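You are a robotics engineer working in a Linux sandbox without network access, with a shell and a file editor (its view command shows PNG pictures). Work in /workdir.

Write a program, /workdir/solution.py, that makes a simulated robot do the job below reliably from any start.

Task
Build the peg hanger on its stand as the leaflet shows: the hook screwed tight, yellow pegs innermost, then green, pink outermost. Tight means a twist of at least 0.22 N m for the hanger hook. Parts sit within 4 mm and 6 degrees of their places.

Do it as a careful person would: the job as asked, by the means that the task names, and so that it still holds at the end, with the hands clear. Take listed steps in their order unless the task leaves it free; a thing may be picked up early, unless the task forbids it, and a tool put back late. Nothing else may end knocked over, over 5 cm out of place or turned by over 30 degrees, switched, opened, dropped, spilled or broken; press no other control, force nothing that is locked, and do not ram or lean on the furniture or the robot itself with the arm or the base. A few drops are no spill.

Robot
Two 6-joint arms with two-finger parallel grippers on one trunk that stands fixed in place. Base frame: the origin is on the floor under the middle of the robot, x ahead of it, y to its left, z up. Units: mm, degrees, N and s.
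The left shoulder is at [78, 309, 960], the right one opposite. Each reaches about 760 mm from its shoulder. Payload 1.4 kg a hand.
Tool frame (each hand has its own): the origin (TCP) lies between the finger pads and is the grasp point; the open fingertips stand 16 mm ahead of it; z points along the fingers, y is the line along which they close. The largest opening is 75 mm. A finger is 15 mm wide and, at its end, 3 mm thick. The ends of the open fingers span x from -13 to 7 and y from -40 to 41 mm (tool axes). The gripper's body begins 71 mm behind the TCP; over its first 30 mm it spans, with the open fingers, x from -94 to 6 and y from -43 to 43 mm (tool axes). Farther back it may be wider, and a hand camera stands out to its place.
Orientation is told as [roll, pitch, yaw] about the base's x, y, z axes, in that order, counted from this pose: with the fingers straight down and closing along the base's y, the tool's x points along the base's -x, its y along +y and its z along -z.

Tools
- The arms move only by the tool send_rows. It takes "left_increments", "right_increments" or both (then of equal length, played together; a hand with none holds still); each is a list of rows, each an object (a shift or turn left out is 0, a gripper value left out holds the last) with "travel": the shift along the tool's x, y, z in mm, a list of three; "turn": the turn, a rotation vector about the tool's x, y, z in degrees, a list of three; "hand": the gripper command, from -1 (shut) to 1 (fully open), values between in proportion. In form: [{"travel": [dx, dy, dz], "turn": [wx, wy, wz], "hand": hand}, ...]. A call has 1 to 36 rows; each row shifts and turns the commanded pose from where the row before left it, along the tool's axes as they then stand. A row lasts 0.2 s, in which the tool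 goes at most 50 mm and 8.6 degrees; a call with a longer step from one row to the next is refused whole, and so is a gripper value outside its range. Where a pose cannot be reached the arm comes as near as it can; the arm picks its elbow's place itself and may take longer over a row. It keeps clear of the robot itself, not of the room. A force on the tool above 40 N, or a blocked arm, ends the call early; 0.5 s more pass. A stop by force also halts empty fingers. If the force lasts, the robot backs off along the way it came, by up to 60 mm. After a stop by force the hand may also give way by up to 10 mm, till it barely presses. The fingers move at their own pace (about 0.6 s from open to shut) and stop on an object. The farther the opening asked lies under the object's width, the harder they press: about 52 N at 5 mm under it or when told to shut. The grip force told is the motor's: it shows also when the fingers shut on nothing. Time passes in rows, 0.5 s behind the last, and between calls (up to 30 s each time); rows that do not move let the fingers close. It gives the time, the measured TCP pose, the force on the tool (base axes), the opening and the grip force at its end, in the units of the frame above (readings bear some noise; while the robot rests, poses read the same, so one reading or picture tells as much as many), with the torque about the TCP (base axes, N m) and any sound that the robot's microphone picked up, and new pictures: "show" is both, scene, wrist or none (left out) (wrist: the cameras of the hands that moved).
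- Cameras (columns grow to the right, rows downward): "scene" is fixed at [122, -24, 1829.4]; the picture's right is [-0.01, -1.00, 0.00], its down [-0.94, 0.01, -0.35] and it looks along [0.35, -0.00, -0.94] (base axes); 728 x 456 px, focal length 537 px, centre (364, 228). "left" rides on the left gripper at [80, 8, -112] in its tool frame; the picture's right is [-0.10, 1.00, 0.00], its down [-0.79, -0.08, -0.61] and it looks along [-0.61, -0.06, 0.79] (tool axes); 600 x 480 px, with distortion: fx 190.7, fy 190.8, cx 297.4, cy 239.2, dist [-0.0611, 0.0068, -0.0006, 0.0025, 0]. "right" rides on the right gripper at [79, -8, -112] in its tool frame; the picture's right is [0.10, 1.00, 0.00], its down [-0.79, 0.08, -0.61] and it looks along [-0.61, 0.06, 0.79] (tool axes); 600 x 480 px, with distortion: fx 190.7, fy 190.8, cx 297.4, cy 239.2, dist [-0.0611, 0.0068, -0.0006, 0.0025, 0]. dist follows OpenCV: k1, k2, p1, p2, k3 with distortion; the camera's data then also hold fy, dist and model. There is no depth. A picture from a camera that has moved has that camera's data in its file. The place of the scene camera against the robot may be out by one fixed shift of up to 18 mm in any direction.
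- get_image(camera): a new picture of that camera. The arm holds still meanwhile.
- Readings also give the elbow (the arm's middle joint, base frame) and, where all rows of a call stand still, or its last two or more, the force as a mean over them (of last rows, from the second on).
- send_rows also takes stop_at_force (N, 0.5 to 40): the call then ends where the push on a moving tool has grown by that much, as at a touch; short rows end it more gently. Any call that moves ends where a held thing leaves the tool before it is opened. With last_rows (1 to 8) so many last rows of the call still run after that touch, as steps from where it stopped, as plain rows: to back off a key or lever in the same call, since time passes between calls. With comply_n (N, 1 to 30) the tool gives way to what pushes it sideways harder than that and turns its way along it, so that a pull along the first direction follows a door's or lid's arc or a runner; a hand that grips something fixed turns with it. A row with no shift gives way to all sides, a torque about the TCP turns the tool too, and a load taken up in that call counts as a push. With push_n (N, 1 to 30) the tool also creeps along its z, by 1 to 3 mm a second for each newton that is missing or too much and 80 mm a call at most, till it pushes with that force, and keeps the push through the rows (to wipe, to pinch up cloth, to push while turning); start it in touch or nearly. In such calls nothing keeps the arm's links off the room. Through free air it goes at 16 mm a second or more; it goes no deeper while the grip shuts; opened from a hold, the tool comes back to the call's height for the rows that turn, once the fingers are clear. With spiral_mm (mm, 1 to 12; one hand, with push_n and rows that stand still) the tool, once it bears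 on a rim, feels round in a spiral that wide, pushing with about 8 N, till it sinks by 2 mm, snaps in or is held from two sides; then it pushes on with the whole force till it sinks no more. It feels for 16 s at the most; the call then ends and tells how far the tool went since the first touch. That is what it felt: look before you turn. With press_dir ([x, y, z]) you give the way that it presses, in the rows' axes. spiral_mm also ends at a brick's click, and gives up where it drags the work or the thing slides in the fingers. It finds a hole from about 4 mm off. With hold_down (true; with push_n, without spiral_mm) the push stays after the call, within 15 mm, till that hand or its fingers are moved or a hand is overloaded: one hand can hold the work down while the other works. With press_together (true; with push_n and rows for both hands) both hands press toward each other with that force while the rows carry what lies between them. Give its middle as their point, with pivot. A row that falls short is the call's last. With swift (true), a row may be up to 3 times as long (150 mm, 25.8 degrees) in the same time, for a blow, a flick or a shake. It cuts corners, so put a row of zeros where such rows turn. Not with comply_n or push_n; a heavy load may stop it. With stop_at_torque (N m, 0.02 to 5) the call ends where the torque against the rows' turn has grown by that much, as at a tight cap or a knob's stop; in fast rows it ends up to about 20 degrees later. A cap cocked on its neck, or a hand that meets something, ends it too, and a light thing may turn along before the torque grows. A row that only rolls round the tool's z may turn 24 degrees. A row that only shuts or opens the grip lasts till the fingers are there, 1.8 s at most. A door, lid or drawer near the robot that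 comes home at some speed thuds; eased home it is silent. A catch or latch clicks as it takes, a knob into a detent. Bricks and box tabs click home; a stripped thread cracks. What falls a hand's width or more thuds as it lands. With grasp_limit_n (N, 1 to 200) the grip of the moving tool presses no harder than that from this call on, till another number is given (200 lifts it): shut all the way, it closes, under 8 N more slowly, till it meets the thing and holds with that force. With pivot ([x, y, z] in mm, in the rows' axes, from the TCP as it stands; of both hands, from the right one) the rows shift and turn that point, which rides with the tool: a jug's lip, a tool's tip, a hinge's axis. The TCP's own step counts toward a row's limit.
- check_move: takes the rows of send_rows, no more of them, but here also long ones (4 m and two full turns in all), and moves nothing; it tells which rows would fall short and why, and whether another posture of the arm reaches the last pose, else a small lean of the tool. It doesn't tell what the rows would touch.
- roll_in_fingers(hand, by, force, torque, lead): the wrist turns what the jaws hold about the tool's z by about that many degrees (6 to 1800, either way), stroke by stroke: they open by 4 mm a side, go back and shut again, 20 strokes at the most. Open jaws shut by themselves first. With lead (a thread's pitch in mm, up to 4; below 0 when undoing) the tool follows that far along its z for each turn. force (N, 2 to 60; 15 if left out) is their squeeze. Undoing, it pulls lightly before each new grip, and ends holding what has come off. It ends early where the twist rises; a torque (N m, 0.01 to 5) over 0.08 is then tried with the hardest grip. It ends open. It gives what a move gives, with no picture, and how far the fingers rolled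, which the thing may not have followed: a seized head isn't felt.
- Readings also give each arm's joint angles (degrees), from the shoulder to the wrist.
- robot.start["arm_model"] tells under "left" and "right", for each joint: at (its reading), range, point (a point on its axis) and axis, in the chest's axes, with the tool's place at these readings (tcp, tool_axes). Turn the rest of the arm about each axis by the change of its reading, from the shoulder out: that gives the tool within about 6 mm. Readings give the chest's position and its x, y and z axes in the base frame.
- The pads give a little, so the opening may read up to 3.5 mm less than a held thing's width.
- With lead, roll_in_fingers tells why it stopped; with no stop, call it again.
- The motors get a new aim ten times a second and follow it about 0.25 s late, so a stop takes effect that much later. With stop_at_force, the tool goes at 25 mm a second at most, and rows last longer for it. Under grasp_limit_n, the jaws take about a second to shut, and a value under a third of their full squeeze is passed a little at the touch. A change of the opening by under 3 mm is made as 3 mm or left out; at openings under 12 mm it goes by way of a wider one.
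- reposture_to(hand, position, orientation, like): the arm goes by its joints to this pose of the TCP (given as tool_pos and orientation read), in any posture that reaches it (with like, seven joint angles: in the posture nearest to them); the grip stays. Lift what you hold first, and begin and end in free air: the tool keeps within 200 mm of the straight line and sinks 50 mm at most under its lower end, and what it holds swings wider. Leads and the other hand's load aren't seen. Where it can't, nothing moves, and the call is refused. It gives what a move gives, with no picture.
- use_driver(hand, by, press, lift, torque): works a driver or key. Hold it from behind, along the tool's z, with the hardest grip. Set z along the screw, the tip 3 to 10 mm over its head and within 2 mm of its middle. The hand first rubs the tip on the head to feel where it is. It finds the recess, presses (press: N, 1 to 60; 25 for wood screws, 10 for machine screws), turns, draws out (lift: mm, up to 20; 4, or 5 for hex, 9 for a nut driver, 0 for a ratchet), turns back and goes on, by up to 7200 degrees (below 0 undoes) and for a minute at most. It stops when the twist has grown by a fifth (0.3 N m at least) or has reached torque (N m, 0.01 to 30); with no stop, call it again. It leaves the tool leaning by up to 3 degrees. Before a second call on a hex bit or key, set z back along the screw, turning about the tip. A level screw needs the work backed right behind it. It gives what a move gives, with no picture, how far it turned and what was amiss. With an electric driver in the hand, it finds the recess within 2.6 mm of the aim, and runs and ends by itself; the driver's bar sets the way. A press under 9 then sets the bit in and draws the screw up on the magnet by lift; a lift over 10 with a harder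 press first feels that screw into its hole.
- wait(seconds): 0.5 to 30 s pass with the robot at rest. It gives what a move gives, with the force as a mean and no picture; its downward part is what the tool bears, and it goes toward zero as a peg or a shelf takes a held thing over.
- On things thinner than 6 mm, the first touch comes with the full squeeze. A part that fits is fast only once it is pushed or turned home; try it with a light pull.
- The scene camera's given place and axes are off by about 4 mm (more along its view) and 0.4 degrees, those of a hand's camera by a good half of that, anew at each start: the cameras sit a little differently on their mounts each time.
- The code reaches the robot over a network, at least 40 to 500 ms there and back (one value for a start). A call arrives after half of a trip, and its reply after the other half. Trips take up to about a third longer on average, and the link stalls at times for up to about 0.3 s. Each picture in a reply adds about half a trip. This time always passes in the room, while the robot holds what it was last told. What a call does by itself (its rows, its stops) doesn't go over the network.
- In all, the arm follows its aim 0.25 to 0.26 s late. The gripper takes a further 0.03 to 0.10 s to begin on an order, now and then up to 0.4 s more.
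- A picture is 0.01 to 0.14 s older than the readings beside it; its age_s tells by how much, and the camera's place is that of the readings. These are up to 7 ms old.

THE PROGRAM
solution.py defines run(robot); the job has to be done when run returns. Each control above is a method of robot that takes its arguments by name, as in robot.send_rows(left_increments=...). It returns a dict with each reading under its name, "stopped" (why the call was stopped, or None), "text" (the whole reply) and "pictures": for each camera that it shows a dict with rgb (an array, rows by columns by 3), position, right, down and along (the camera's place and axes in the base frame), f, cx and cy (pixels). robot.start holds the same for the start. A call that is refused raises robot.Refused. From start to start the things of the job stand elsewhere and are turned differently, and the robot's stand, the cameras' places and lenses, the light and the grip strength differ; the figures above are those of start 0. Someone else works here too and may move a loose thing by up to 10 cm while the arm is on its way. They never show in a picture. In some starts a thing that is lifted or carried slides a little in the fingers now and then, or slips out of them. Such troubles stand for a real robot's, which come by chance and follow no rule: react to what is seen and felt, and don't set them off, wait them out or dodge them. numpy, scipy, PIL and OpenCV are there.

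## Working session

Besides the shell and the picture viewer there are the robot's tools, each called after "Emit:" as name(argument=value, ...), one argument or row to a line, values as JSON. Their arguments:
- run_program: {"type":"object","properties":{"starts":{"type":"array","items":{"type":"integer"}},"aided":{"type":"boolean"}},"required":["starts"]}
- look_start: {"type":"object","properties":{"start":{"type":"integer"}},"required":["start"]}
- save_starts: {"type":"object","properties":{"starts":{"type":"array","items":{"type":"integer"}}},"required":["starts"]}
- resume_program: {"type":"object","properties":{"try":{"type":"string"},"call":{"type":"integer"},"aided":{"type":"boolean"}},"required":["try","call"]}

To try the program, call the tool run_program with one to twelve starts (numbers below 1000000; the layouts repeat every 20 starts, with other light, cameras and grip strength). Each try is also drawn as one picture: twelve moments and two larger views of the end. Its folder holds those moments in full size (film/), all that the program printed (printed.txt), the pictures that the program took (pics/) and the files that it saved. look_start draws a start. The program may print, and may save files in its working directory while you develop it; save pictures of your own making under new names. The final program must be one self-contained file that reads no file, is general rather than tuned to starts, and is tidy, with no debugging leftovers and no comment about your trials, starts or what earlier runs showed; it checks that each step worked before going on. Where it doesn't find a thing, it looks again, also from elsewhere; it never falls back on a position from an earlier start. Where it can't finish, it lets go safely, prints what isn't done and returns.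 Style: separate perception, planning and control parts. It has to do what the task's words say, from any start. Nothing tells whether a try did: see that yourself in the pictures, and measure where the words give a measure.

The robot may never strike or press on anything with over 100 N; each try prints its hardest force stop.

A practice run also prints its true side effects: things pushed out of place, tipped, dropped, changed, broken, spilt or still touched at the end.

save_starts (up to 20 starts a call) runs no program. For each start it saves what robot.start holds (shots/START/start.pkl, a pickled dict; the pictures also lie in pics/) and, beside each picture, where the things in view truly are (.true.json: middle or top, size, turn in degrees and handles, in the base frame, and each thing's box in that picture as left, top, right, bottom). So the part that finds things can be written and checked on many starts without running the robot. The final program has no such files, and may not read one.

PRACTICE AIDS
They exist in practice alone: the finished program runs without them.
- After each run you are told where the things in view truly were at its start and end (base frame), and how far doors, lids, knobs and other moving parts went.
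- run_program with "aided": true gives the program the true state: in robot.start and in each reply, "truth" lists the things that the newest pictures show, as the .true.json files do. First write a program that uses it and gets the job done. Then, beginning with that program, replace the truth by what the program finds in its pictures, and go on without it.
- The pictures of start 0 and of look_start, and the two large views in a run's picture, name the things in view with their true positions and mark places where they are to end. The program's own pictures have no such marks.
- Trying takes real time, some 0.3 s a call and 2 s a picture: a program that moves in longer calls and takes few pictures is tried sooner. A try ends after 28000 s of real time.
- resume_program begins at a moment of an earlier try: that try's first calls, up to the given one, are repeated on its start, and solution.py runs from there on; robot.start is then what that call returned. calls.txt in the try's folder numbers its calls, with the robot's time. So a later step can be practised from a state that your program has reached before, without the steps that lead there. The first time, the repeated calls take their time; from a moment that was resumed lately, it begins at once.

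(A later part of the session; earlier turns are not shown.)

```bash
cd /workdir && cat src/a_geometry.py src/b_parts.py
```

```text
"""Builds the peg hanger on its stand: hub, four arms, hook, then the pegs by colour.

Lengths are in mm and angles in degrees.  A pose is a 4 x 4 matrix.  A twist is a shift
and a rotation vector, both along the outer frame's axes and about the body's own origin.
"""
import collections
import contextlib
import functools
import itertools
from dataclasses import dataclass, field

import cv2
import numpy as np
from scipy.spatial import ConvexHull, cKDTree
from scipy.spatial.transform import Rotation

# ======================================================================================
# Geometry
# ======================================================================================

X, Y, Z = np.eye(3)
RAD = np.pi / 180


def rot(vector):
    return Rotation.from_rotvec(np.asarray(vector, float) * RAD).as_matrix()


def pose(rotation=np.eye(3), position=(0, 0, 0)):
    matrix = np.eye(4)
    matrix[:3, :3], matrix[:3, 3] = rotation, position
    return matrix


def at(x=0.0, y=0.0, z=0.0, yaw=0.0):
    return pose(rot(yaw * Z), (x, y, z))


def inverse(matrix):
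    return pose(matrix[:3, :3].T, -matrix[:3, :3].T @ matrix[:3, 3])


def apply(matrix, points):
    return points @ matrix[:3, :3].T + matrix[:3, 3]


def nudge(matrix, twist):
    return pose(rot(twist[3:]) @ matrix[:3, :3], matrix[:3, 3] + twist[:3])


def shifted(matrix, shift):
    return pose(matrix[:3, :3], matrix[:3, 3] + shift)


def between(start, end):
    """The twist that takes start to end."""
    turn = Rotation.from_matrix(end[:3, :3] @ start[:3, :3].T).as_rotvec() / RAD
    return np.r_[end[:3, 3] - start[:3, 3], turn]


def carried(offset):
    """Maps a body's twist to the twist of a point fixed to it at this offset."""
    matrix = np.eye(6)
    matrix[:3, 3:] = np.cross(np.eye(3), offset).T * RAD
    return matrix


def turned(matrix):
    """Maps a twist along a frame's own axes to the outer axes."""
    return np.kron(np.eye(2), matrix[:3, :3])


def norm(vectors):
    return np.linalg.norm(vectors, axis=-1)


def unit(vectors):
    return vectors / np.maximum(norm(vectors), 1e-9)[..., None]


def facing(direction, position=(0, 0, 0)):
    """A pose whose z axis is the given direction."""
    z = unit(np.asarray(direction, float))
    x = unit(np.cross(Y if abs(z[1]) < 0.9 else X, z))
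    return pose(np.c_[x, np.cross(z, x), z], position)


def nearest_rotation(matrix):
    u, _, vt = np.linalg.svd(matrix)
    return u @ vt


def yaw_of(matrix):
    return np.arctan2(matrix[1, 0] - matrix[0, 1], matrix[0, 0] + matrix[1, 1]) / RAD


def swung(matrix, centre, angle):
    """The pose turned about an upright axis."""
    return at(*centre, angle) @ at(*-centre) @ matrix


def lean(matrix):
    """Degrees between a pose's z axis and the vertical."""
    return np.arccos(np.clip(matrix[2, 2], -1, 1)) / RAD


def dashes(start, end, step):
    """Points and tangents spread along a line."""
    count = max(1, int(norm(end - start) / step))
    points = start + np.outer(np.arange(1, count + 1) / (count + 1), end - start)
    return points, np.tile(unit(end - start), (count, 1))


class Solid:
    """A convex solid: what lies behind all its planes, less its holes."""

    def __init__(self, corners, holes=()):
        self.corners, self.holes = np.asarray(corners, float), holes
        hull = ConvexHull(self.corners)
        self.planes = np.unique(hull.equations.round(5), axis=0)
        self.sharp, self.soft = [], []
        for facet, corner in itertools.product(range(len(hull.simplices)), range(3)):
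            other = hull.neighbors[facet, corner]
            sides = hull.equations[[facet, other]]
            flatness = sides[0, :3] @ sides[1, :3]
            if other > facet and flatness < 0.9999:
                ends = self.corners[np.delete(hull.simplices[facet], corner)]
                (self.sharp if flatness < 0.9 else self.soft).append((ends, sides))

    def distance(self, points):
        return (points @ self.planes[:, :3].T + self.planes[:, 3]).max(-1)

    def span(self, eye, rays, grow):
        """Where along each ray it enters and leaves the solid."""
        slope = rays @ self.planes[:, :3].T
        slope[np.abs(slope) < 1e-9] = 1e-9
        reach = (grow - self.planes[:, :3] @ eye - self.planes[:, 3]) / slope
        return np.where(slope < 0, reach, -1e9).max(1), np.where(slope > 0, reach, 1e9).min(1)

    def hides(self, eye, rays, grow):
        enter, leave = self.span(eye, rays, grow)
        enter, leave = np.maximum(enter, 0), np.minimum(leave, 1)
        hidden = leave > enter
        for hole in self.holes if hidden.any() else ():
            start, end = hole.span(eye, rays, 0.05 - grow)
            hidden &= (start > enter) | (end < leave)
        return hidden

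    def creases(self, step):
        return [dashes(*ends, step) for ends, _ in self.sharp]

    def flanks(self, eye, step):
        """The soft edges along which the eye grazes the solid."""
        return [dashes(*ends, step) for ends, sides in self.soft if np.prod(sides[:, :3] @ eye + sides[:, 3]) < 0]


class Cylinder(Solid):
    def __init__(self, radius, bottom, top, frame=np.eye(4), holes=()):
        self.radius, self.ends, self.frame, self.holes = radius, (bottom, top), frame, holes
        self.origin, self.axis = frame[:3, 3], frame[:3, 2]
        level = self.axis @ self.origin
        self.planes = np.array([[*self.axis, -top - level], [*-self.axis, bottom + level]])
        self.corners = np.vstack([points for points, _ in self.creases(radius / 3)])

    def across(self, vectors):
        return vectors - (vectors @ self.axis)[..., None] * self.axis

    def distance(self, points):
        return np.maximum(super().distance(points), norm(self.across(points - self.origin)) - self.radius)

    def span(self, eye, rays, grow):
        enter, leave = super().span(eye, rays, grow)
        eye, rays = self.across(eye - self.origin), self.across(rays)
        a, b = (rays ** 2).sum(1) + 1e-12, rays @ eye
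        root = np.sqrt(np.maximum(b * b - a * (eye @ eye - (self.radius + grow) ** 2), 0))
        return np.maximum(enter, (-b - root) / a), np.minimum(leave, (-b + root) / a)

    def creases(self, step):
        count = max(12, int(2 * np.pi * self.radius / step))
        angle = (np.arange(count) + 0.5) * 2 * np.pi / count
        outward = np.c_[np.cos(angle), np.sin(angle), np.zeros(count)]
        for z in self.ends:
            yield apply(self.frame, self.radius * outward + z * Z), np.cross(Z, outward) @ self.frame[:3, :3].T

    def flanks(self, eye, step):
        """The two lines along which the eye grazes the cylinder."""
        toward = self.across(eye - self.origin)
        angle = np.arccos(min(1, self.radius / (norm(toward) + 1e-9))) / RAD
        feet = self.origin + self.radius * rot(np.outer((-angle, angle), self.axis)) @ unit(toward)
        return [dashes(*(foot + z * self.axis for z in self.ends), step) for foot in feet]


def box(xs, ys, zs, frame=np.eye(4), holes=()):
    return Solid(apply(frame, np.array(list(itertools.product(xs, ys, zs)), float)), holes)


def cone(*levels):
    """A round solid from the radius at each of its heights."""
    return Solid([rot(yaw * Z) @ (radius, 0, z) for radius, z in levels for yaw in range(0, 360, 20)])


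def both(half):
    return -half, half


class Body:
    """A union of solids, with its edges and clouds of points on and within it."""

    def __init__(self, solids, step=2.5):
        self.solids, self.step = solids, step
        self.corners = np.vstack([solid.corners for solid in solids])
        self.centre = (self.corners.min(0) + self.corners.max(0)) / 2
        self.radius = norm(self.corners - self.centre).max()

    def distance(self, points):
        """Roughly how far each point lies outside; holes count as filled."""
        return np.min([solid.distance(points) for solid in self.solids], axis=0)

    def depth(self, points):
        return np.max([np.min([-solid.distance(points)] + [hole.distance(points) for hole in solid.holes], axis=0)
                       for solid in self.solids], axis=0)

    def hides(self, eye, points, grow):
        return np.any([solid.hides(eye, points - eye, grow) for solid in self.solids], axis=0)

    def sample(self):
        """Keeps those creases of the solids that are still creases of their union."""
        lines = [line for solid in self.solids for piece in (solid, *solid.holes) for line in piece.creases(self.step)]
        points, tangents = map(np.vstack, zip(*lines))
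        u = unit(np.cross(tangents, (0.31, 0.53, 0.79)))
        angles = np.arange(24) * np.pi / 12
        filled = np.mean([self.depth(points + 0.3 * (np.cos(a) * u + np.sin(a) * np.cross(tangents, u))) > 0
                          for a in angles], axis=0)
        sharp = np.abs(np.abs(filled - 0.5) - 0.28) < 0.2
        self.edge_points, self.edge_tangents = points[sharp], tangents[sharp]
        grid = []
        for solid in self.solids:
            axes = [np.linspace(low + 0.01, high - 0.01, int((high - low) / (2 * self.step)) + 3)
                    for low, high in zip(solid.corners.min(0), solid.corners.max(0))]
            grid.append(np.stack(np.meshgrid(*axes), -1).reshape(-1, 3))
        grid = np.vstack(grid)
        depth = self.depth(grid)
        self.cloud = np.vstack([self.edge_points, grid[(depth > 0) & (depth < 1.5 * self.step)]])
        self.core = np.random.default_rng(0).permutation(grid[depth > 0.8])[:60]
        return self

    def outline(self, eye):
        lines = [line for solid in self.solids for line in solid.flanks(eye, self.step)]
        return map(np.vstack, zip((self.edge_points, self.edge_tangents), *lines))


class Linkage:
    """Kinematics of one arm: a swivel, three parallel hinges and a two-axis wrist."""
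    JOINTS = [0, 1, 3, 4, 5, 6]
    SQUARE = np.array([0.0, 0, 90, 0, 90, 0])
    STRAIGHT_ELBOW = 28.0

    def __init__(self, model, chest):
        self.limits = np.array(model["range"], float)[self.JOINTS]
        self.limits[2, 0] = self.STRAIGHT_ELBOW
        self.zero = np.array(model["at"])[self.JOINTS]
        self.points = np.array(model["point"])[self.JOINTS] + chest
        self.axes = unit(np.array(model["axis"])[self.JOINTS])
        self.tool = pose(nearest_rotation(np.array(model["tool_axes"]).T), np.array(model["tcp"]) + chest)
        tool, self.points, axes = self.chain(self.SQUARE)
        self.zero, self.axes, self.tool = self.SQUARE, axes.round(), pose(tool[:3, :3].round(), tool[:3, 3])
        self.points[:, 1] = self.tool[1, 3] = self.points[:, 1].mean()
        self.points[4, 2] = self.points[5, 2] = self.points[3, 2]
        self.points[2, 0] = self.points[1, 0]
        self.base = self.points[0]
        self.signs = (self.axes * [-Z, Y, Y, Y, Z, -X]).sum(1)

    def chain(self, joints):
        """The tool's pose, and a point on and the direction of each joint's axis."""
        motion, points, axes = np.eye(4), [], []
        for point, axis, turn in zip(self.points, self.axes, rot(self.axes * (joints - self.zero)[:, None])):
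            points.append(apply(motion, point))
            axes.append(motion[:3, :3] @ axis)
            motion = motion @ pose(turn, point - turn @ point)
        return motion @ self.tool, np.array(points), np.array(axes)

    def forward(self, joints):
        return self.chain(joints)[0]

    def jacobian(self, joints):
        tool, points, axes = self.chain(joints)
        return np.vstack([np.cross(axes, tool[:3, 3] - points).T * RAD, axes.T])

    def backward(self, tools):
        """Joint angles for one pose or many; beyond reach, the elbow's angle runs on below straight."""
        base, shoulder, elbow, hinge, wrist, _ = self.points
        rotation = tools[..., :3, :3] @ self.tool[:3, :3].T
        centre = tools[..., :3, 3] + rotation @ (wrist - self.tool[:3, 3]) - base
        swivel = np.arctan2(centre[..., 1], centre[..., 0])
        cos, sin = np.cos(swivel)[..., None], np.sin(swivel)[..., None]
        radial = cos * rotation[..., 0, :] + sin * rotation[..., 1, :]
        sideways = cos * rotation[..., 1, :] - sin * rotation[..., 0, :]
        pitch = np.arctan2(-rotation[..., 2, 0], radial[..., 0])
        link = wrist[0] - hinge[0]
        out = norm(centre[..., :2]) - link * np.cos(pitch) - (shoulder - base)[0]
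        up = centre[..., 2] + link * np.sin(pitch) - (shoulder - base)[2]
        upper, fore = norm(elbow - shoulder), norm(hinge - elbow)
        cosine = (out ** 2 + up ** 2 - upper ** 2 - fore ** 2) / (2 * upper * fore)
        bend = np.arccos(np.clip(cosine, -1, 1))
        raised = np.arctan2(out, up) - np.arctan2(fore * np.sin(bend), upper + fore * np.cos(bend))
        folded = bend + np.arcsin((hinge - elbow)[2] / fore) - np.maximum(cosine - 1, 0)
        angles = np.stack([-swivel, raised, folded, (pitch - raised - folded + 1.5 * np.pi) % (2 * np.pi) - np.pi,
                           np.arccos(np.clip(-sideways[..., 0], -1, 1)),
                           np.arctan2(sideways[..., 2], sideways[..., 1])], -1) / RAD
        return self.SQUARE + self.signs * (angles - self.SQUARE)

    def within(self, joints, margin):
        return np.clip(joints, self.limits[:, 0] + margin, self.limits[:, 1] - margin)

    def room(self, joints):
        """Degrees left to the nearest joint limit."""
        return np.minimum(joints - self.limits[:, 0], self.limits[:, 1] - joints).min(-1)


# ======================================================================================
# Shapes of the things and of the robot
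# ======================================================================================

TABLE = 740.0
TABLE_AREA = np.array([[320.0, -560.0], [900.0, 560.0]])
POST_TOP, TENON_TOP = 85.5, 98.4
HUB_TOP, STUD_TOP = 27.7, 51.5
SOCKET = 17.5
ARM_THICK, TONGUE, TONGUE_END = 9.6, -70.5, -29.2
RINGS = (-20.0, 20.0, 60.0)
RAIL_TOP, RACK_TOP = 26.8, 90.0
PEG_HEAD, PEG_HANDLES, PEG_LENGTH = 13.2, 39.5, 92.0
HOOK_EYE, HOOK_HOME, THREAD_PITCH = 52.5, HUB_TOP + ARM_THICK, 2.5
RACK_HOLES = [(x, y) for x in (-50, 0, 50) for y in (-69, -23, 23, 69)]
PEG_COLOURS = ("yellow", "green", "pink")


@dataclass(eq=False)
class Part:
    """A kind of thing: its shape, over how many degrees its heading may differ when it stands right,
    how it may rest (the right way first), and the other poses in which it looks much the same."""
    name: str
    body: Body
    headings: float
    rests: list = field(default_factory=lambda: [np.eye(4)])
    lookalikes: list = ()

    def stances(self, rest, step):
        """The ways in which it may be turned while it rests so."""
        span = self.headings if rest[2, :3] @ self.rests[0][2, :3] > 0.95 else 360
        return [at(yaw=yaw) @ rest for yaw in np.arange(-span / 2, span / 2, step)]


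def lying(body, *downs):
    """The poses in which a body lies on the table with about these of its directions downward."""
    planes = ConvexHull(body.corners).equations
    centre = body.core.mean(0)
    feet = centre - (planes[:, :3] @ centre + planes[:, 3])[:, None] * planes[:, :3]
    stable = planes[(feet @ planes[:, :3].T + planes[:, 3]).max(1) < 0.3]
    faces = [stable[(stable[:, :3] @ down).argmax()] for down in downs]
    return [pose(Rotation.align_vectors(-Z, face[:3])[0].as_matrix(), -face[3] * Z) for face in faces]


TENON = Part("tenon", Body([box(both(7.85), both(7.85), (POST_TOP - 0.5, TENON_TOP))], 1.5).sample(), 90)


def stand_part():
    return Part("stand", Body([Cylinder(49.6, 0, 11.2), Cylinder(16.2, 11, POST_TOP), *TENON.body.solids]).sample(), 90)


def hub_part():
    sockets = [box((SOCKET - 4.15, SOCKET + 4.15), both(6.25), (4, HUB_TOP + 1), at(yaw=yaw))
               for yaw in range(0, 360, 90)]
    body = Body([box(both(26), both(26), (0, HUB_TOP), holes=sockets), Cylinder(4.7, HUB_TOP - 1, STUD_TOP)]).sample()
    return Part("hub", body, 90, lying(body, -Z, X, X + 1.2 * Z))


def arm_part():
    flat = (-ARM_THICK, 0)
    rings = [Cylinder(14.9, *flat, at(x), [Cylinder(9.25, -ARM_THICK - 0.1, 0.1, at(x))]) for x in RINGS]
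    necks = [box((x + 11, x + 29), both(6.95), flat) for x in RINGS[:2]]
    bar = box((-75, RINGS[0] - 10), both(9.85), flat)
    tongue = box((TONGUE - 3.9, TONGUE + 3.9), both(5.9), (TONGUE_END, -1))
    body = Body(rings + necks + [bar, tongue]).sample()
    return Part("arm", body, 360, lying(body, -Z, Y, -Y, Y - 0.45 * Z, -Y - 0.45 * Z, Z), [at(yaw=180), at(2 * RINGS[1], yaw=180)])


def hook_part():
    upright = pose(rot(90 * X), (0, 0, HOOK_EYE))
    mouth = Solid([(x, y, z + HOOK_EYE) for x, z in ((0, 0), (-40, -8), (-40, -40), (0, -40)) for y in both(3.85)])
    eye = Cylinder(22, *both(3.75), upright, [Cylinder(15, *both(3.85), upright), mouth])
    body = Body([Cylinder(26, 0, 4.8), Cylinder(14.2, 4, 20), Cylinder(4.3, 19, 33), eye]).sample()
    return Part("hook", body, 360, lying(body, -Z, Y + 0.3 * Z, 0.3 * Z - Y, X, -X), [at(yaw=180)])


def peg_part():
    profile = ((7.3, -PEG_HANDLES), (5.4, -PEG_HANDLES), (2.2, -62), (-0.1, -66), (-0.1, -68), (5.5, -68))
    handles = [Solid([(x, side * y, z) for x in both(4) for y, z in profile]) for side in (-1, 1)]
    jaws = Solid([(x, y, z) for x in both(4) for half, z in ((5.5, -67.9), (5.5, -80), (2.8, -PEG_LENGTH)) for y in both(half)])
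    knob = [Cylinder(11.1, -PEG_HEAD, 0), Cylinder(8.9, -21, -PEG_HEAD + 1), cone((8.8, -20.9), (1.9, -28))]
    body = Body([*knob, Cylinder(1.9, -52, -22), *handles, jaws]).sample()
    return Part("peg", body, 360, lying(body, X, X + Y, Y, Y - X))


def rack_part():
    legs = [box(both(75), (95.4, 104.6), (0, RACK_TOP), at(yaw=yaw)) for yaw in (0, 180)]
    return Part("rack", Body([box(both(75), both(104.6), (RACK_TOP - 8, RACK_TOP))] + legs, 4).sample(), 180)


def rails_part():
    rails = [box((x - 4.8, x + 4.8), both(100), (0, RAIL_TOP)) for x in (-46, 40)]
    ties = [box((-46, 40), (y - 4, y + 4), (0, 8)) for y in both(96)]
    return Part("rails", Body(rails + ties).sample(), 360)


def leaflet_part():
    return Part("leaflet", Body([box((0, 298), both(210.5), (-2, 0))], 5).sample(), 100, [pose(rot(-56.5 * Y), (0, 0, 3))])


STAND, HUB, ARM, HOOK, PEG = stand_part(), hub_part(), arm_part(), hook_part(), peg_part()
RACK, RAILS, LEAFLET = rack_part(), rails_part(), leaflet_part()

FINGER_TIP = ((6, 16, 3), (-7, 16, 3), (-17, 4, 5), (-35, -18, 9), (5.5, -18, 10), (5.5, 0, 7))
FINGER_ROOT = ((-35, -18, 9), (5.5, -18, 10), (5.5, -62, 25), (-55, -33, 10), (-55, -62, 25))
FINGER_HEEL = ((-55, -33, 10), (-95, -47, 6), (-95, -62, 12), (-55, -62, 25))


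def finger(side):
    """One finger with its pad in the plane y = 0; each corner is x, z and the thickness there."""
    return Body([Solid([(x, side * y, z) for x, z, thick in piece for y in (0, thick)])
                 for piece in (FINGER_TIP, FINGER_ROOT, FINGER_HEEL)])


FINGERS = {side: finger(side) for side in (-1, 1)}
PALM = Body([box((-94, 6), both(43), (-101, -66)), Cylinder(32, -205, -100, at(-44))])
CAMERA_POD = Body([box((74, 102), both(21), (-136, -106)), box((-20, 80), both(12), (-130, -112))])
UPPER_ARM = Body([Cylinder(48, -30, 300)])
WRIST = Body([Cylinder(48, -45, 85)])


def gripper(opening):
    """The bodies of a gripper, each with its pose in the tool frame."""
    return [(body, at(y=side * opening / 2)) for side, body in FINGERS.items()] + [(PALM, at()), (CAMERA_POD, at())]


def links(points):
    """The bodies of an arm's links, given the points on its joints' axes."""
    return [(body, facing(points[i + 1] - points[i], points[i])) for i, body in ((1, UPPER_ARM), (2, UPPER_ARM), (3, WRIST))]
```

```bash
cd /workdir && cat src/c_perception.py
```

```text
# ======================================================================================
# Perception
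# ======================================================================================

RANDOM = np.random.default_rng(0)
GOOD_FIT = 0.55
# By how many pixels a whole outline may seem too wide or too narrow; it makes the distance of a thin part doubtful.
OUTLINE_DOUBT = 0.25
RESTING = np.array([1, 1, 0, 0, 0, 1.0])


def spread(shift, turn):
    return np.array([shift] * 3 + [turn] * 3, float)


class Edges:
    """The edges in an image and, for eight directions, how far each pixel is from one that faces that way."""

    def __init__(self, image):
        self.image, smooth = image, cv2.GaussianBlur(image, (0, 0), 0.9)
        gx, gy = cv2.Sobel(smooth, cv2.CV_32F, 1, 0), cv2.Sobel(smooth, cv2.CV_32F, 0, 1)
        channel = (gx * gx + gy * gy).argmax(2)[..., None]
        gx, gy = (np.take_along_axis(g, channel, 2)[..., 0] for g in (gx, gy))
        edges, angle = cv2.Canny(gx.astype(np.int16), gy.astype(np.int16), 22, 40, L2gradient=True) > 0, np.arctan2(gy, gx)
        others = [~edges | (np.abs(np.sin(angle - k * np.pi / 8)) > 0.36) for k in range(8)]
        self.distance = np.stack([cv2.distanceTransform(other.astype(np.uint8), cv2.DIST_L2, 3) for other in others])

    def seek(self, pixels, normals, reach):
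        """For each pixel, how far along its normal the likeliest edge lies, and whether there is one."""
        steps = np.arange(-reach - 1, reach + 1.01, 0.5)
        line = pixels[:, None] + steps[None, :, None] * normals[:, None]
        along = (normals[:, ::-1] * (1, -1))[:, None]
        profile = sum(cv2.remap(self.image, (line + side * along).astype(np.float32), None, cv2.INTER_CUBIC,
                                borderMode=cv2.BORDER_REPLICATE) for side in (-0.7, 0, 0.7)) / 3
        slope = norm(profile[:, 2:] - profile[:, :-2]) / np.sqrt(3)
        before, here, after, steps = slope[:, :-2], slope[:, 1:-1], slope[:, 2:], steps[2:-2]
        score = ((here >= before) & (here > after) & (here > 3)) * np.sqrt(here) * np.exp(-0.5 * (steps / (0.6 * reach)) ** 2)
        best = np.arange(len(pixels)), score.argmax(1)
        fine = 0.25 * (before - after)[best] / np.minimum((before - 2 * here + after)[best], -1e-6)
        return steps[best[1]] + fine, score[best] > 0


class View:
    """One picture with its lens, its edges and its colours; it is placed once a thing on the table was measured in it."""

    def __init__(self, camera, picture):
        self.camera, self.placed = camera, False
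        self.image = picture["rgb"].astype(np.float32)
        self.size = np.array(self.image.shape[1::-1])
        self.focal = np.array([picture["f"], picture.get("fy", picture["f"])])
        self.middle = np.array([picture["cx"], picture["cy"]]) - 0.5
        self.distortion = np.array(picture.get("dist", np.zeros(5)), float)
        axes = np.array([picture["right"], picture["down"], picture["along"]]).T
        self.told = self.pose = pose(nearest_rotation(axes), picture["position"])
        self.smooth = cv2.GaussianBlur(self.image, (0, 0), 0.9)
        self.colours = self.classify(self.table_colour())

    def project(self, points):
        local = apply(inverse(self.pose), points)
        flat = np.clip(local[..., :2] / np.maximum(local[..., 2:], 1), -2.2, 2.2)
        x, y = flat[..., 0], flat[..., 1]
        r = x * x + y * y
        k1, k2, p1, p2, k3 = self.distortion
        gain = 1 + r * (k1 + r * (k2 + r * k3))
        bent = [x * gain + 2 * p1 * x * y + p2 * (r + 2 * x * x), y * gain + p1 * (r + 2 * y * y) + 2 * p2 * x * y]
        return np.stack(bent, -1) * self.focal + self.middle

    def shows(self, points):
        local, pixels = apply(inverse(self.pose), points), self.project(points)
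        return ((local[..., 2] > 20) & (norm(local[..., :2]) < 2.1 * local[..., 2])
                & (pixels > 5).all(-1) & (pixels < self.size - 6).all(-1))

    def on_level(self, pixels, height):
        """Where the rays through these pixels meet a level plane; those that miss it go far off."""
        lens = np.array([[self.focal[0], 0, self.middle[0]], [0, self.focal[1], self.middle[1]], [0, 0, 1]])
        flat = cv2.undistortPointsIter(pixels.reshape(-1, 1, 2).astype(float), lens, self.distortion, None, None,
                                       (3, 30, 1e-8)).reshape(-1, 2)
        rays = np.c_[flat, np.ones(len(flat))] @ self.pose[:3, :3].T
        return self.pose[:3, 3] + rays * ((height - self.pose[2, 3]) / np.minimum(rays[:, 2], -1e-3))[:, None]

    def cells(self, points):
        """Row and column of each point."""
        pixels = np.clip(self.project(points) + 0.5, 0, self.size - 1).astype(int)
        return pixels[..., 1], pixels[..., 0]

    def edges(self):
        return Edges(self.image)

    def hue_edges(self):
        """The edges with differences of hue made stronger: a white part may be just as bright as the table."""
        return Edges(self.image + 1.7 * cv2.GaussianBlur(self.image - self.image.mean(2, keepdims=True), (0, 0), 0.75))

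    def table_colour(self):
        grid = np.stack(np.meshgrid(*np.linspace(*TABLE_AREA, 70).T, [TABLE]), -1).reshape(-1, 3)
        colours = self.smooth[self.cells(grid[self.shows(grid)])]
        red, green, blue = np.log(colours + 4).T
        beige = colours[(np.abs(red - green - 0.12) < 0.14) & (np.abs(blue - green + 0.3) < 0.17) & (green > 4)]
        return np.median(beige, axis=0) if len(beige) > 20 else np.array([160.0, 142, 110])

    def classify(self, table):
        """Masks of the parts' colours, judged against the table's so that the light drops out."""
        red, green, blue = np.moveaxis(np.log((self.smooth + 4) / (table + 4)), 2, 0)
        reddish, bluish = red - green, blue - green
        return {"blue": (reddish < -0.11) & (bluish > 0.34),
                "pink": (reddish > 0.28) & (bluish > 0.12),
                "green": (reddish < -0.3) & (bluish < 0.05),
                "yellow": (np.abs(reddish - 0.05) < 0.2) & (bluish < -0.45 - np.maximum(reddish - 0.12, 0) * 4),
                "wood": (reddish > 0.15) & (bluish < 0.05) & (bluish > -0.65),
                "white": (np.abs(reddish + 0.03) < 0.11) & (np.abs(bluish - 0.17) < 0.115) & (green > -0.55)}


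@dataclass
class Fit:
    """A part's pose in a picture; pull is the twist by which the guess held it back.

    Quality is the share of its edges that agree, seen the share that is in sight, and evidence their length.
    """
    pose: np.ndarray
    pull: np.ndarray
    covariance: np.ndarray
    quality: float
    seen: float
    evidence: float

    def beats(self, other, margin):
        return self.quality > other.quality + margin + 5 / self.evidence


@dataclass
class Features:
    """What a picture should show of a part, in the part's frame: edges, points within, and points just outside.

    For each edge point, open_sides tells whether the part ends there along the normal, and against it.
    """
    points: np.ndarray
    normals: np.ndarray
    weights: np.ndarray
    open_sides: np.ndarray
    core: np.ndarray
    halo: np.ndarray
    seen: float


def octant(normals):
    return np.round(np.arctan2(normals[..., 1], normals[..., 0]) * 8 / np.pi).astype(int) % 8


def uncrowded(pixels, weights):
    """Less weight for edges that fall on the same spot of the picture, as those of a flat part seen from the side do."""
    cells = np.unique(pixels // 3 @ (1, 1000), return_inverse=True)[1]
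    return weights / np.maximum(1, np.bincount(cells, weights)[cells] / 2.5)


class Matcher:
    """Fits one part's shape to one picture, among bodies that may hide it."""

    def __init__(self, view, part, colour, screens, alike=()):
        self.view, self.part, self.body, self.mask = view, part, part.body, view.colours[colour]
        self.eye, self.screens, self.alike = view.pose[:3, 3], screens, alike
        self.pale = colour == "white" and view.camera != "scene"
        self.edges = view.hue_edges if self.pale else view.edges

    def unhidden(self, points, screens=None):
        """Which of these points are in the picture and behind no other body."""
        clear = self.view.shows(points)
        rays = points - self.eye
        for body, place, grow in self.screens if screens is None else screens:
            centre = apply(place, body.centre) - self.eye
            nearest = np.clip(rays @ centre / (rays ** 2).sum(1), 0, 1)[:, None] * rays
            near = np.flatnonzero(clear & (norm(nearest - centre) < body.radius + grow))
            if len(near):
                back = inverse(place)
                clear[near] = ~body.hides(apply(back, self.eye), apply(back, points[near]), grow)
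        return clear

    def features(self, place):
        eye = apply(inverse(place), self.eye)
        points, tangents = self.body.outline(eye)
        front = ~self.body.hides(eye, points, -0.15)
        points, tangents = points[front], tangents[front]
        clear = self.unhidden(apply(place, points))
        points, tangents = points[clear], tangents[clear]
        pixels = self.view.project(apply(place, points))
        run = self.view.project(apply(place, points + 0.1 * tangents)) - pixels
        weights = uncrowded(pixels, np.minimum(2, norm(run) * 10 * self.body.step / 3))
        core = self.body.core[self.unhidden(apply(place, self.body.core))]
        aside = unit(np.cross(points - eye, tangents)) * (norm(points - eye) * 3.5 / self.view.focal[0])[:, None]
        beyond = eye + 8 * (np.vstack([points + aside, points - aside]) - eye)
        outside = ~self.body.hides(eye, beyond, 0.7)
        beyond = RANDOM.permutation(beyond[outside])[:100]
        halo = eye + (beyond[self.unhidden(apply(place, beyond), self.alike)] - eye) / 8
        return Features(points, unit(run)[:, ::-1] * (-1, 1), weights, outside.reshape(2, -1), core, halo, clear.mean())

    def coloured(self, points):
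        """The share of these points that show the part's colour."""
        return self.mask[self.view.cells(points)].sum(-1) / max(1, points.shape[-2])

    def search(self, place, covariance, features):
        """The best-looking pose within the given uncertainty, by repeated sampling."""
        weights = features.weights
        some = RANDOM.choice(len(weights), min(len(weights), 90), replace=False, p=weights / weights.sum())
        direction = octant(features.normals[some])
        root = np.linalg.cholesky(covariance)
        blur = self.blur(place, covariance)
        draws = np.vstack([np.zeros(6), RANDOM.normal(size=(int(np.clip(150 * blur, 200, 2500)), 6))])
        for shrink in (0.4, 0.25, 0.15, 0.1, 0.06, 0.03):
            cap = np.clip(1.5 * blur * shrink, 2.5, 8)
            twists = draws @ root.T
            turns, origins = (rot(twists[:, 3:]) @ place[:3, :3]).transpose(0, 2, 1), place[:3, 3] + twists[:, None, :3]
            gaps = self.edges.distance[(direction, *self.view.cells(features.points[some] @ turns + origins))]
            cost = (np.minimum(gaps, cap).mean(1) / cap + 0.004 * (draws ** 2).sum(1)
                    + 0.5 * self.coloured(features.halo[:30] @ turns + origins)
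                    - 0.5 * self.coloured(features.core[:24] @ turns + origins))
            best = draws[np.argsort(cost)[:15]]
            draws = np.vstack([best, np.repeat(best, 20, 0) + 1.3 * shrink * RANDOM.normal(size=(300, 6))])
        return nudge(place, root @ best[0])

    def slopes(self, place, points):
        """Pixels of these points, and how they move with a twist of the part."""
        pixels = self.view.project(apply(place, points))
        moved = [self.view.project(apply(nudge(place, 0.01 * axis), points)) for axis in np.eye(6)]
        return pixels, np.stack([(other - pixels) / 0.01 for other in moved], -1)

    def blur(self, place, covariance):
        """The uncertainty in pixels."""
        slopes = self.slopes(place, self.body.core[:12])[1]
        return np.sqrt(np.einsum("nij,jk,nik->n", slopes, covariance, slopes).mean())

    def fit(self, guess, covariance):
        """The pose near a guess at which the edges agree best; None if too little is in sight."""
        place, features = guess, self.features(guess)
        covariance = covariance + 1e-4 * np.eye(6)
        if features.weights.sum() > 8 and self.blur(guess, covariance) > 1:
            place = self.search(guess, covariance, features)
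            features = self.features(place)
        points, normals, weights = features.points, features.normals, features.weights
        if weights.sum() <= (8 if features.seen > 0.2 else 25):
            return None
        stiffness = np.linalg.inv(covariance)
        for reach in (2.5, 2, 1.5, 1.5):
            pixels, slopes = self.slopes(place, points)
            offsets, found = self.edges.seek(pixels, normals, reach)
            slopes = np.einsum("ni,nij->nj", normals, slopes)
            step, drift = np.zeros(6), between(guess, place)
            for _ in range(4):
                trust = weights * found / (1 + ((offsets - slopes @ step) / (0.35 * reach)) ** 2) / 0.5 ** 2
                information = slopes.T @ (slopes * trust[:, None])
                step = np.linalg.solve(information + stiffness, slopes.T @ (trust * offsets) - stiffness @ drift)
            place = nudge(place, step)
        on_edge = self.edges.distance[(octant(normals), *self.view.cells(apply(place, points)))] < 1.5
        quality = np.average(on_edge & found & (np.abs(offsets - slopes @ step) < 0.9),
                             weights=weights * np.where(features.open_sides.any(0), 1, 0.35))
        if len(features.core) > 3:
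            quality *= min(1, self.shade(place) + self.coloured(apply(place, features.core)))
        if len(features.halo) > 8:
            quality *= min(1, 1.2 - self.coloured(apply(place, features.halo)))
        scatter = np.linalg.inv(information + 1e-3 * np.eye(6))
        swelling = scatter @ slopes.T @ (trust * (np.array([OUTLINE_DOUBT, -OUTLINE_DOUBT]) @ features.open_sides))
        doubt = scatter + np.outer(swelling, swelling) + self.shape_doubt(place)
        return Fit(place, scatter @ stiffness @ between(guess, place), doubt, quality, features.seen, weights.sum())

    def shade(self, place):
        """How much a lack of the part's colour is forgiven: white turns grey in the shadow of a hand."""
        return np.interp(norm(place[:3, 3] - self.eye), (250, 350), (0.92, 0.75)) if self.pale else 0.5

    def unexplained(self, place, other):
        """The share of the part's points that, in the other pose, show its colour where this pose leaves the picture bare."""
        core = apply(other, self.body.core)
        core = core[self.unhidden(core)]
        bare = self.unhidden(self.eye + 8 * (core - self.eye), [(self.body, place, 1), *self.alike])
        return self.coloured(core[bare]) * bare.sum() / max(1, len(core))

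    def better(self, fit, rival, margin):
        """The fit, unless a rival clearly agrees better with the edges and the colour."""
        if rival is None or not rival.beats(fit, margin):
            return fit
        lost = self.unexplained(rival.pose, fit.pose) - self.unexplained(fit.pose, rival.pose)
        return rival if rival.beats(fit, margin + lost) else fit

    def unmistaken(self, fit):
        """The fit, or a clearly better one in a pose that looks much like it."""
        for place in [fit.pose @ other for other in self.part.lookalikes] if fit.quality < 0.8 else ():
            other = self.fit(place, self.leeway(place))
            if other and other.seen > 0.5 and other.evidence > 0.7 * fit.evidence and other.beats(fit, 0.04):
                fit = other
        return fit

    def contrast(self, place):
        """How sharply the picture changes across the part's edges if it has this pose."""
        features = self.features(place)
        pixels, aside = self.view.project(apply(place, features.points)), 0.7 * features.normals
        sides = cv2.remap(self.view.smooth, np.float32([pixels + aside, pixels - aside]), None, cv2.INTER_LINEAR)
        return np.average(np.sqrt(norm(sides[0] - sides[1])), weights=features.weights)

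    def shape_doubt(self, place):
        """Covariance that stays however many edges agree, as shading and shape shift them all alike."""
        ray = apply(place, self.body.centre) - self.eye
        pixel = norm(ray) / self.view.focal[0]
        sideways, turn = 0.12 + 0.2 * pixel, 0.002 + 0.3 * pixel / self.body.radius
        sigma = np.array([sideways, sideways, sideways + 0.7 * turn * norm(ray)] + [turn / RAD] * 3)
        root = carried(-place[:3, :3] @ self.body.centre) @ turned(facing(ray)) * sigma
        return root @ root.T

    def hunt(self, rests, slack, claimed, area, tries):
        """Fits of the part, about as it may rest, wherever its colour shows outside the claimed bodies; best first."""
        mask = cv2.morphologyEx(self.mask.astype(np.uint8), cv2.MORPH_OPEN, np.ones((2, 2)))
        pixels = np.argwhere(mask)[:, ::-1]
        guesses, scores = [], []
        for rest in rests if len(pixels) else ():
            middle = apply(rest, self.body.core).mean(0)
            spots = self.view.on_level(RANDOM.permutation(pixels)[:20000], TABLE + middle[2])
            spots = spots[((spots[:, :2] > area[0]) & (spots[:, :2] < area[1])).all(1)]
            spots = spots[np.unique((spots[:, :2] // (self.body.radius / 9)), axis=0, return_index=True)[1]]
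            spots = spots[self.unhidden(spots) & self.unhidden(2 * spots - self.eye, claimed)]
            spots = RANDOM.permutation(spots)[:500]
            for base in self.part.stances(shifted(rest, -middle), np.clip(800 / self.body.radius, 8, 20)) if len(spots) else ():
                scores.append(self.rough_scores(base, spots))
                guesses += [(base, spot) for spot in spots]
        fits, tried = [], []
        for index in np.argsort(-np.concatenate(scores))[:3000] if scores else ():
            guess = shifted(*guesses[index])
            marks = apply(guess, self.body.core[:8])
            if all(norm(marks - other).mean() > 0.35 * self.body.radius for other in tried):
                tried.append(marks)
                fits.append(self.fit(guess, self.leeway(guess) + np.diag(slack ** 2)))
                if len(tried) == tries:
                    break
        return sorted(map(self.unmistaken, filter(None, fits)), key=lambda fit: -fit.quality * min(1, 0.5 + fit.seen))

    def leeway(self, guess):
        """Covariance of a guess that comes from a hunt."""
        scatter = RESTING * spread(self.body.radius / 9 + 2, 7) + spread(0.012 * norm(guess[:3, 3] - self.eye), 1)
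        return np.diag(scatter ** 2)

    def rough_scores(self, base, spots):
        """How well colour and edges agree if the part, turned as base, lay at each of these spots."""
        eye = apply(inverse(shifted(base, np.median(spots, axis=0))), self.eye)
        points, tangents = self.body.outline(eye)
        some = RANDOM.permutation(len(points))[:140]
        some = some[~self.body.hides(eye, points[some], -0.15)]
        points = apply(base, points[some]) + spots[:, None]
        run = self.view.project(points + tangents[some] @ base[:3, :3].T) - self.view.project(points)
        direction = octant(run[..., ::-1] * (-1, 1))
        cap = np.maximum(3, self.view.focal[0] * self.body.radius / 6 / norm(spots - self.eye))[:, None]
        gaps = np.minimum(self.edges.distance[(direction, *self.view.cells(points))] / cap, 1).mean(1)
        return self.coloured(apply(base, self.body.core) + spots[:, None]) - gaps
```

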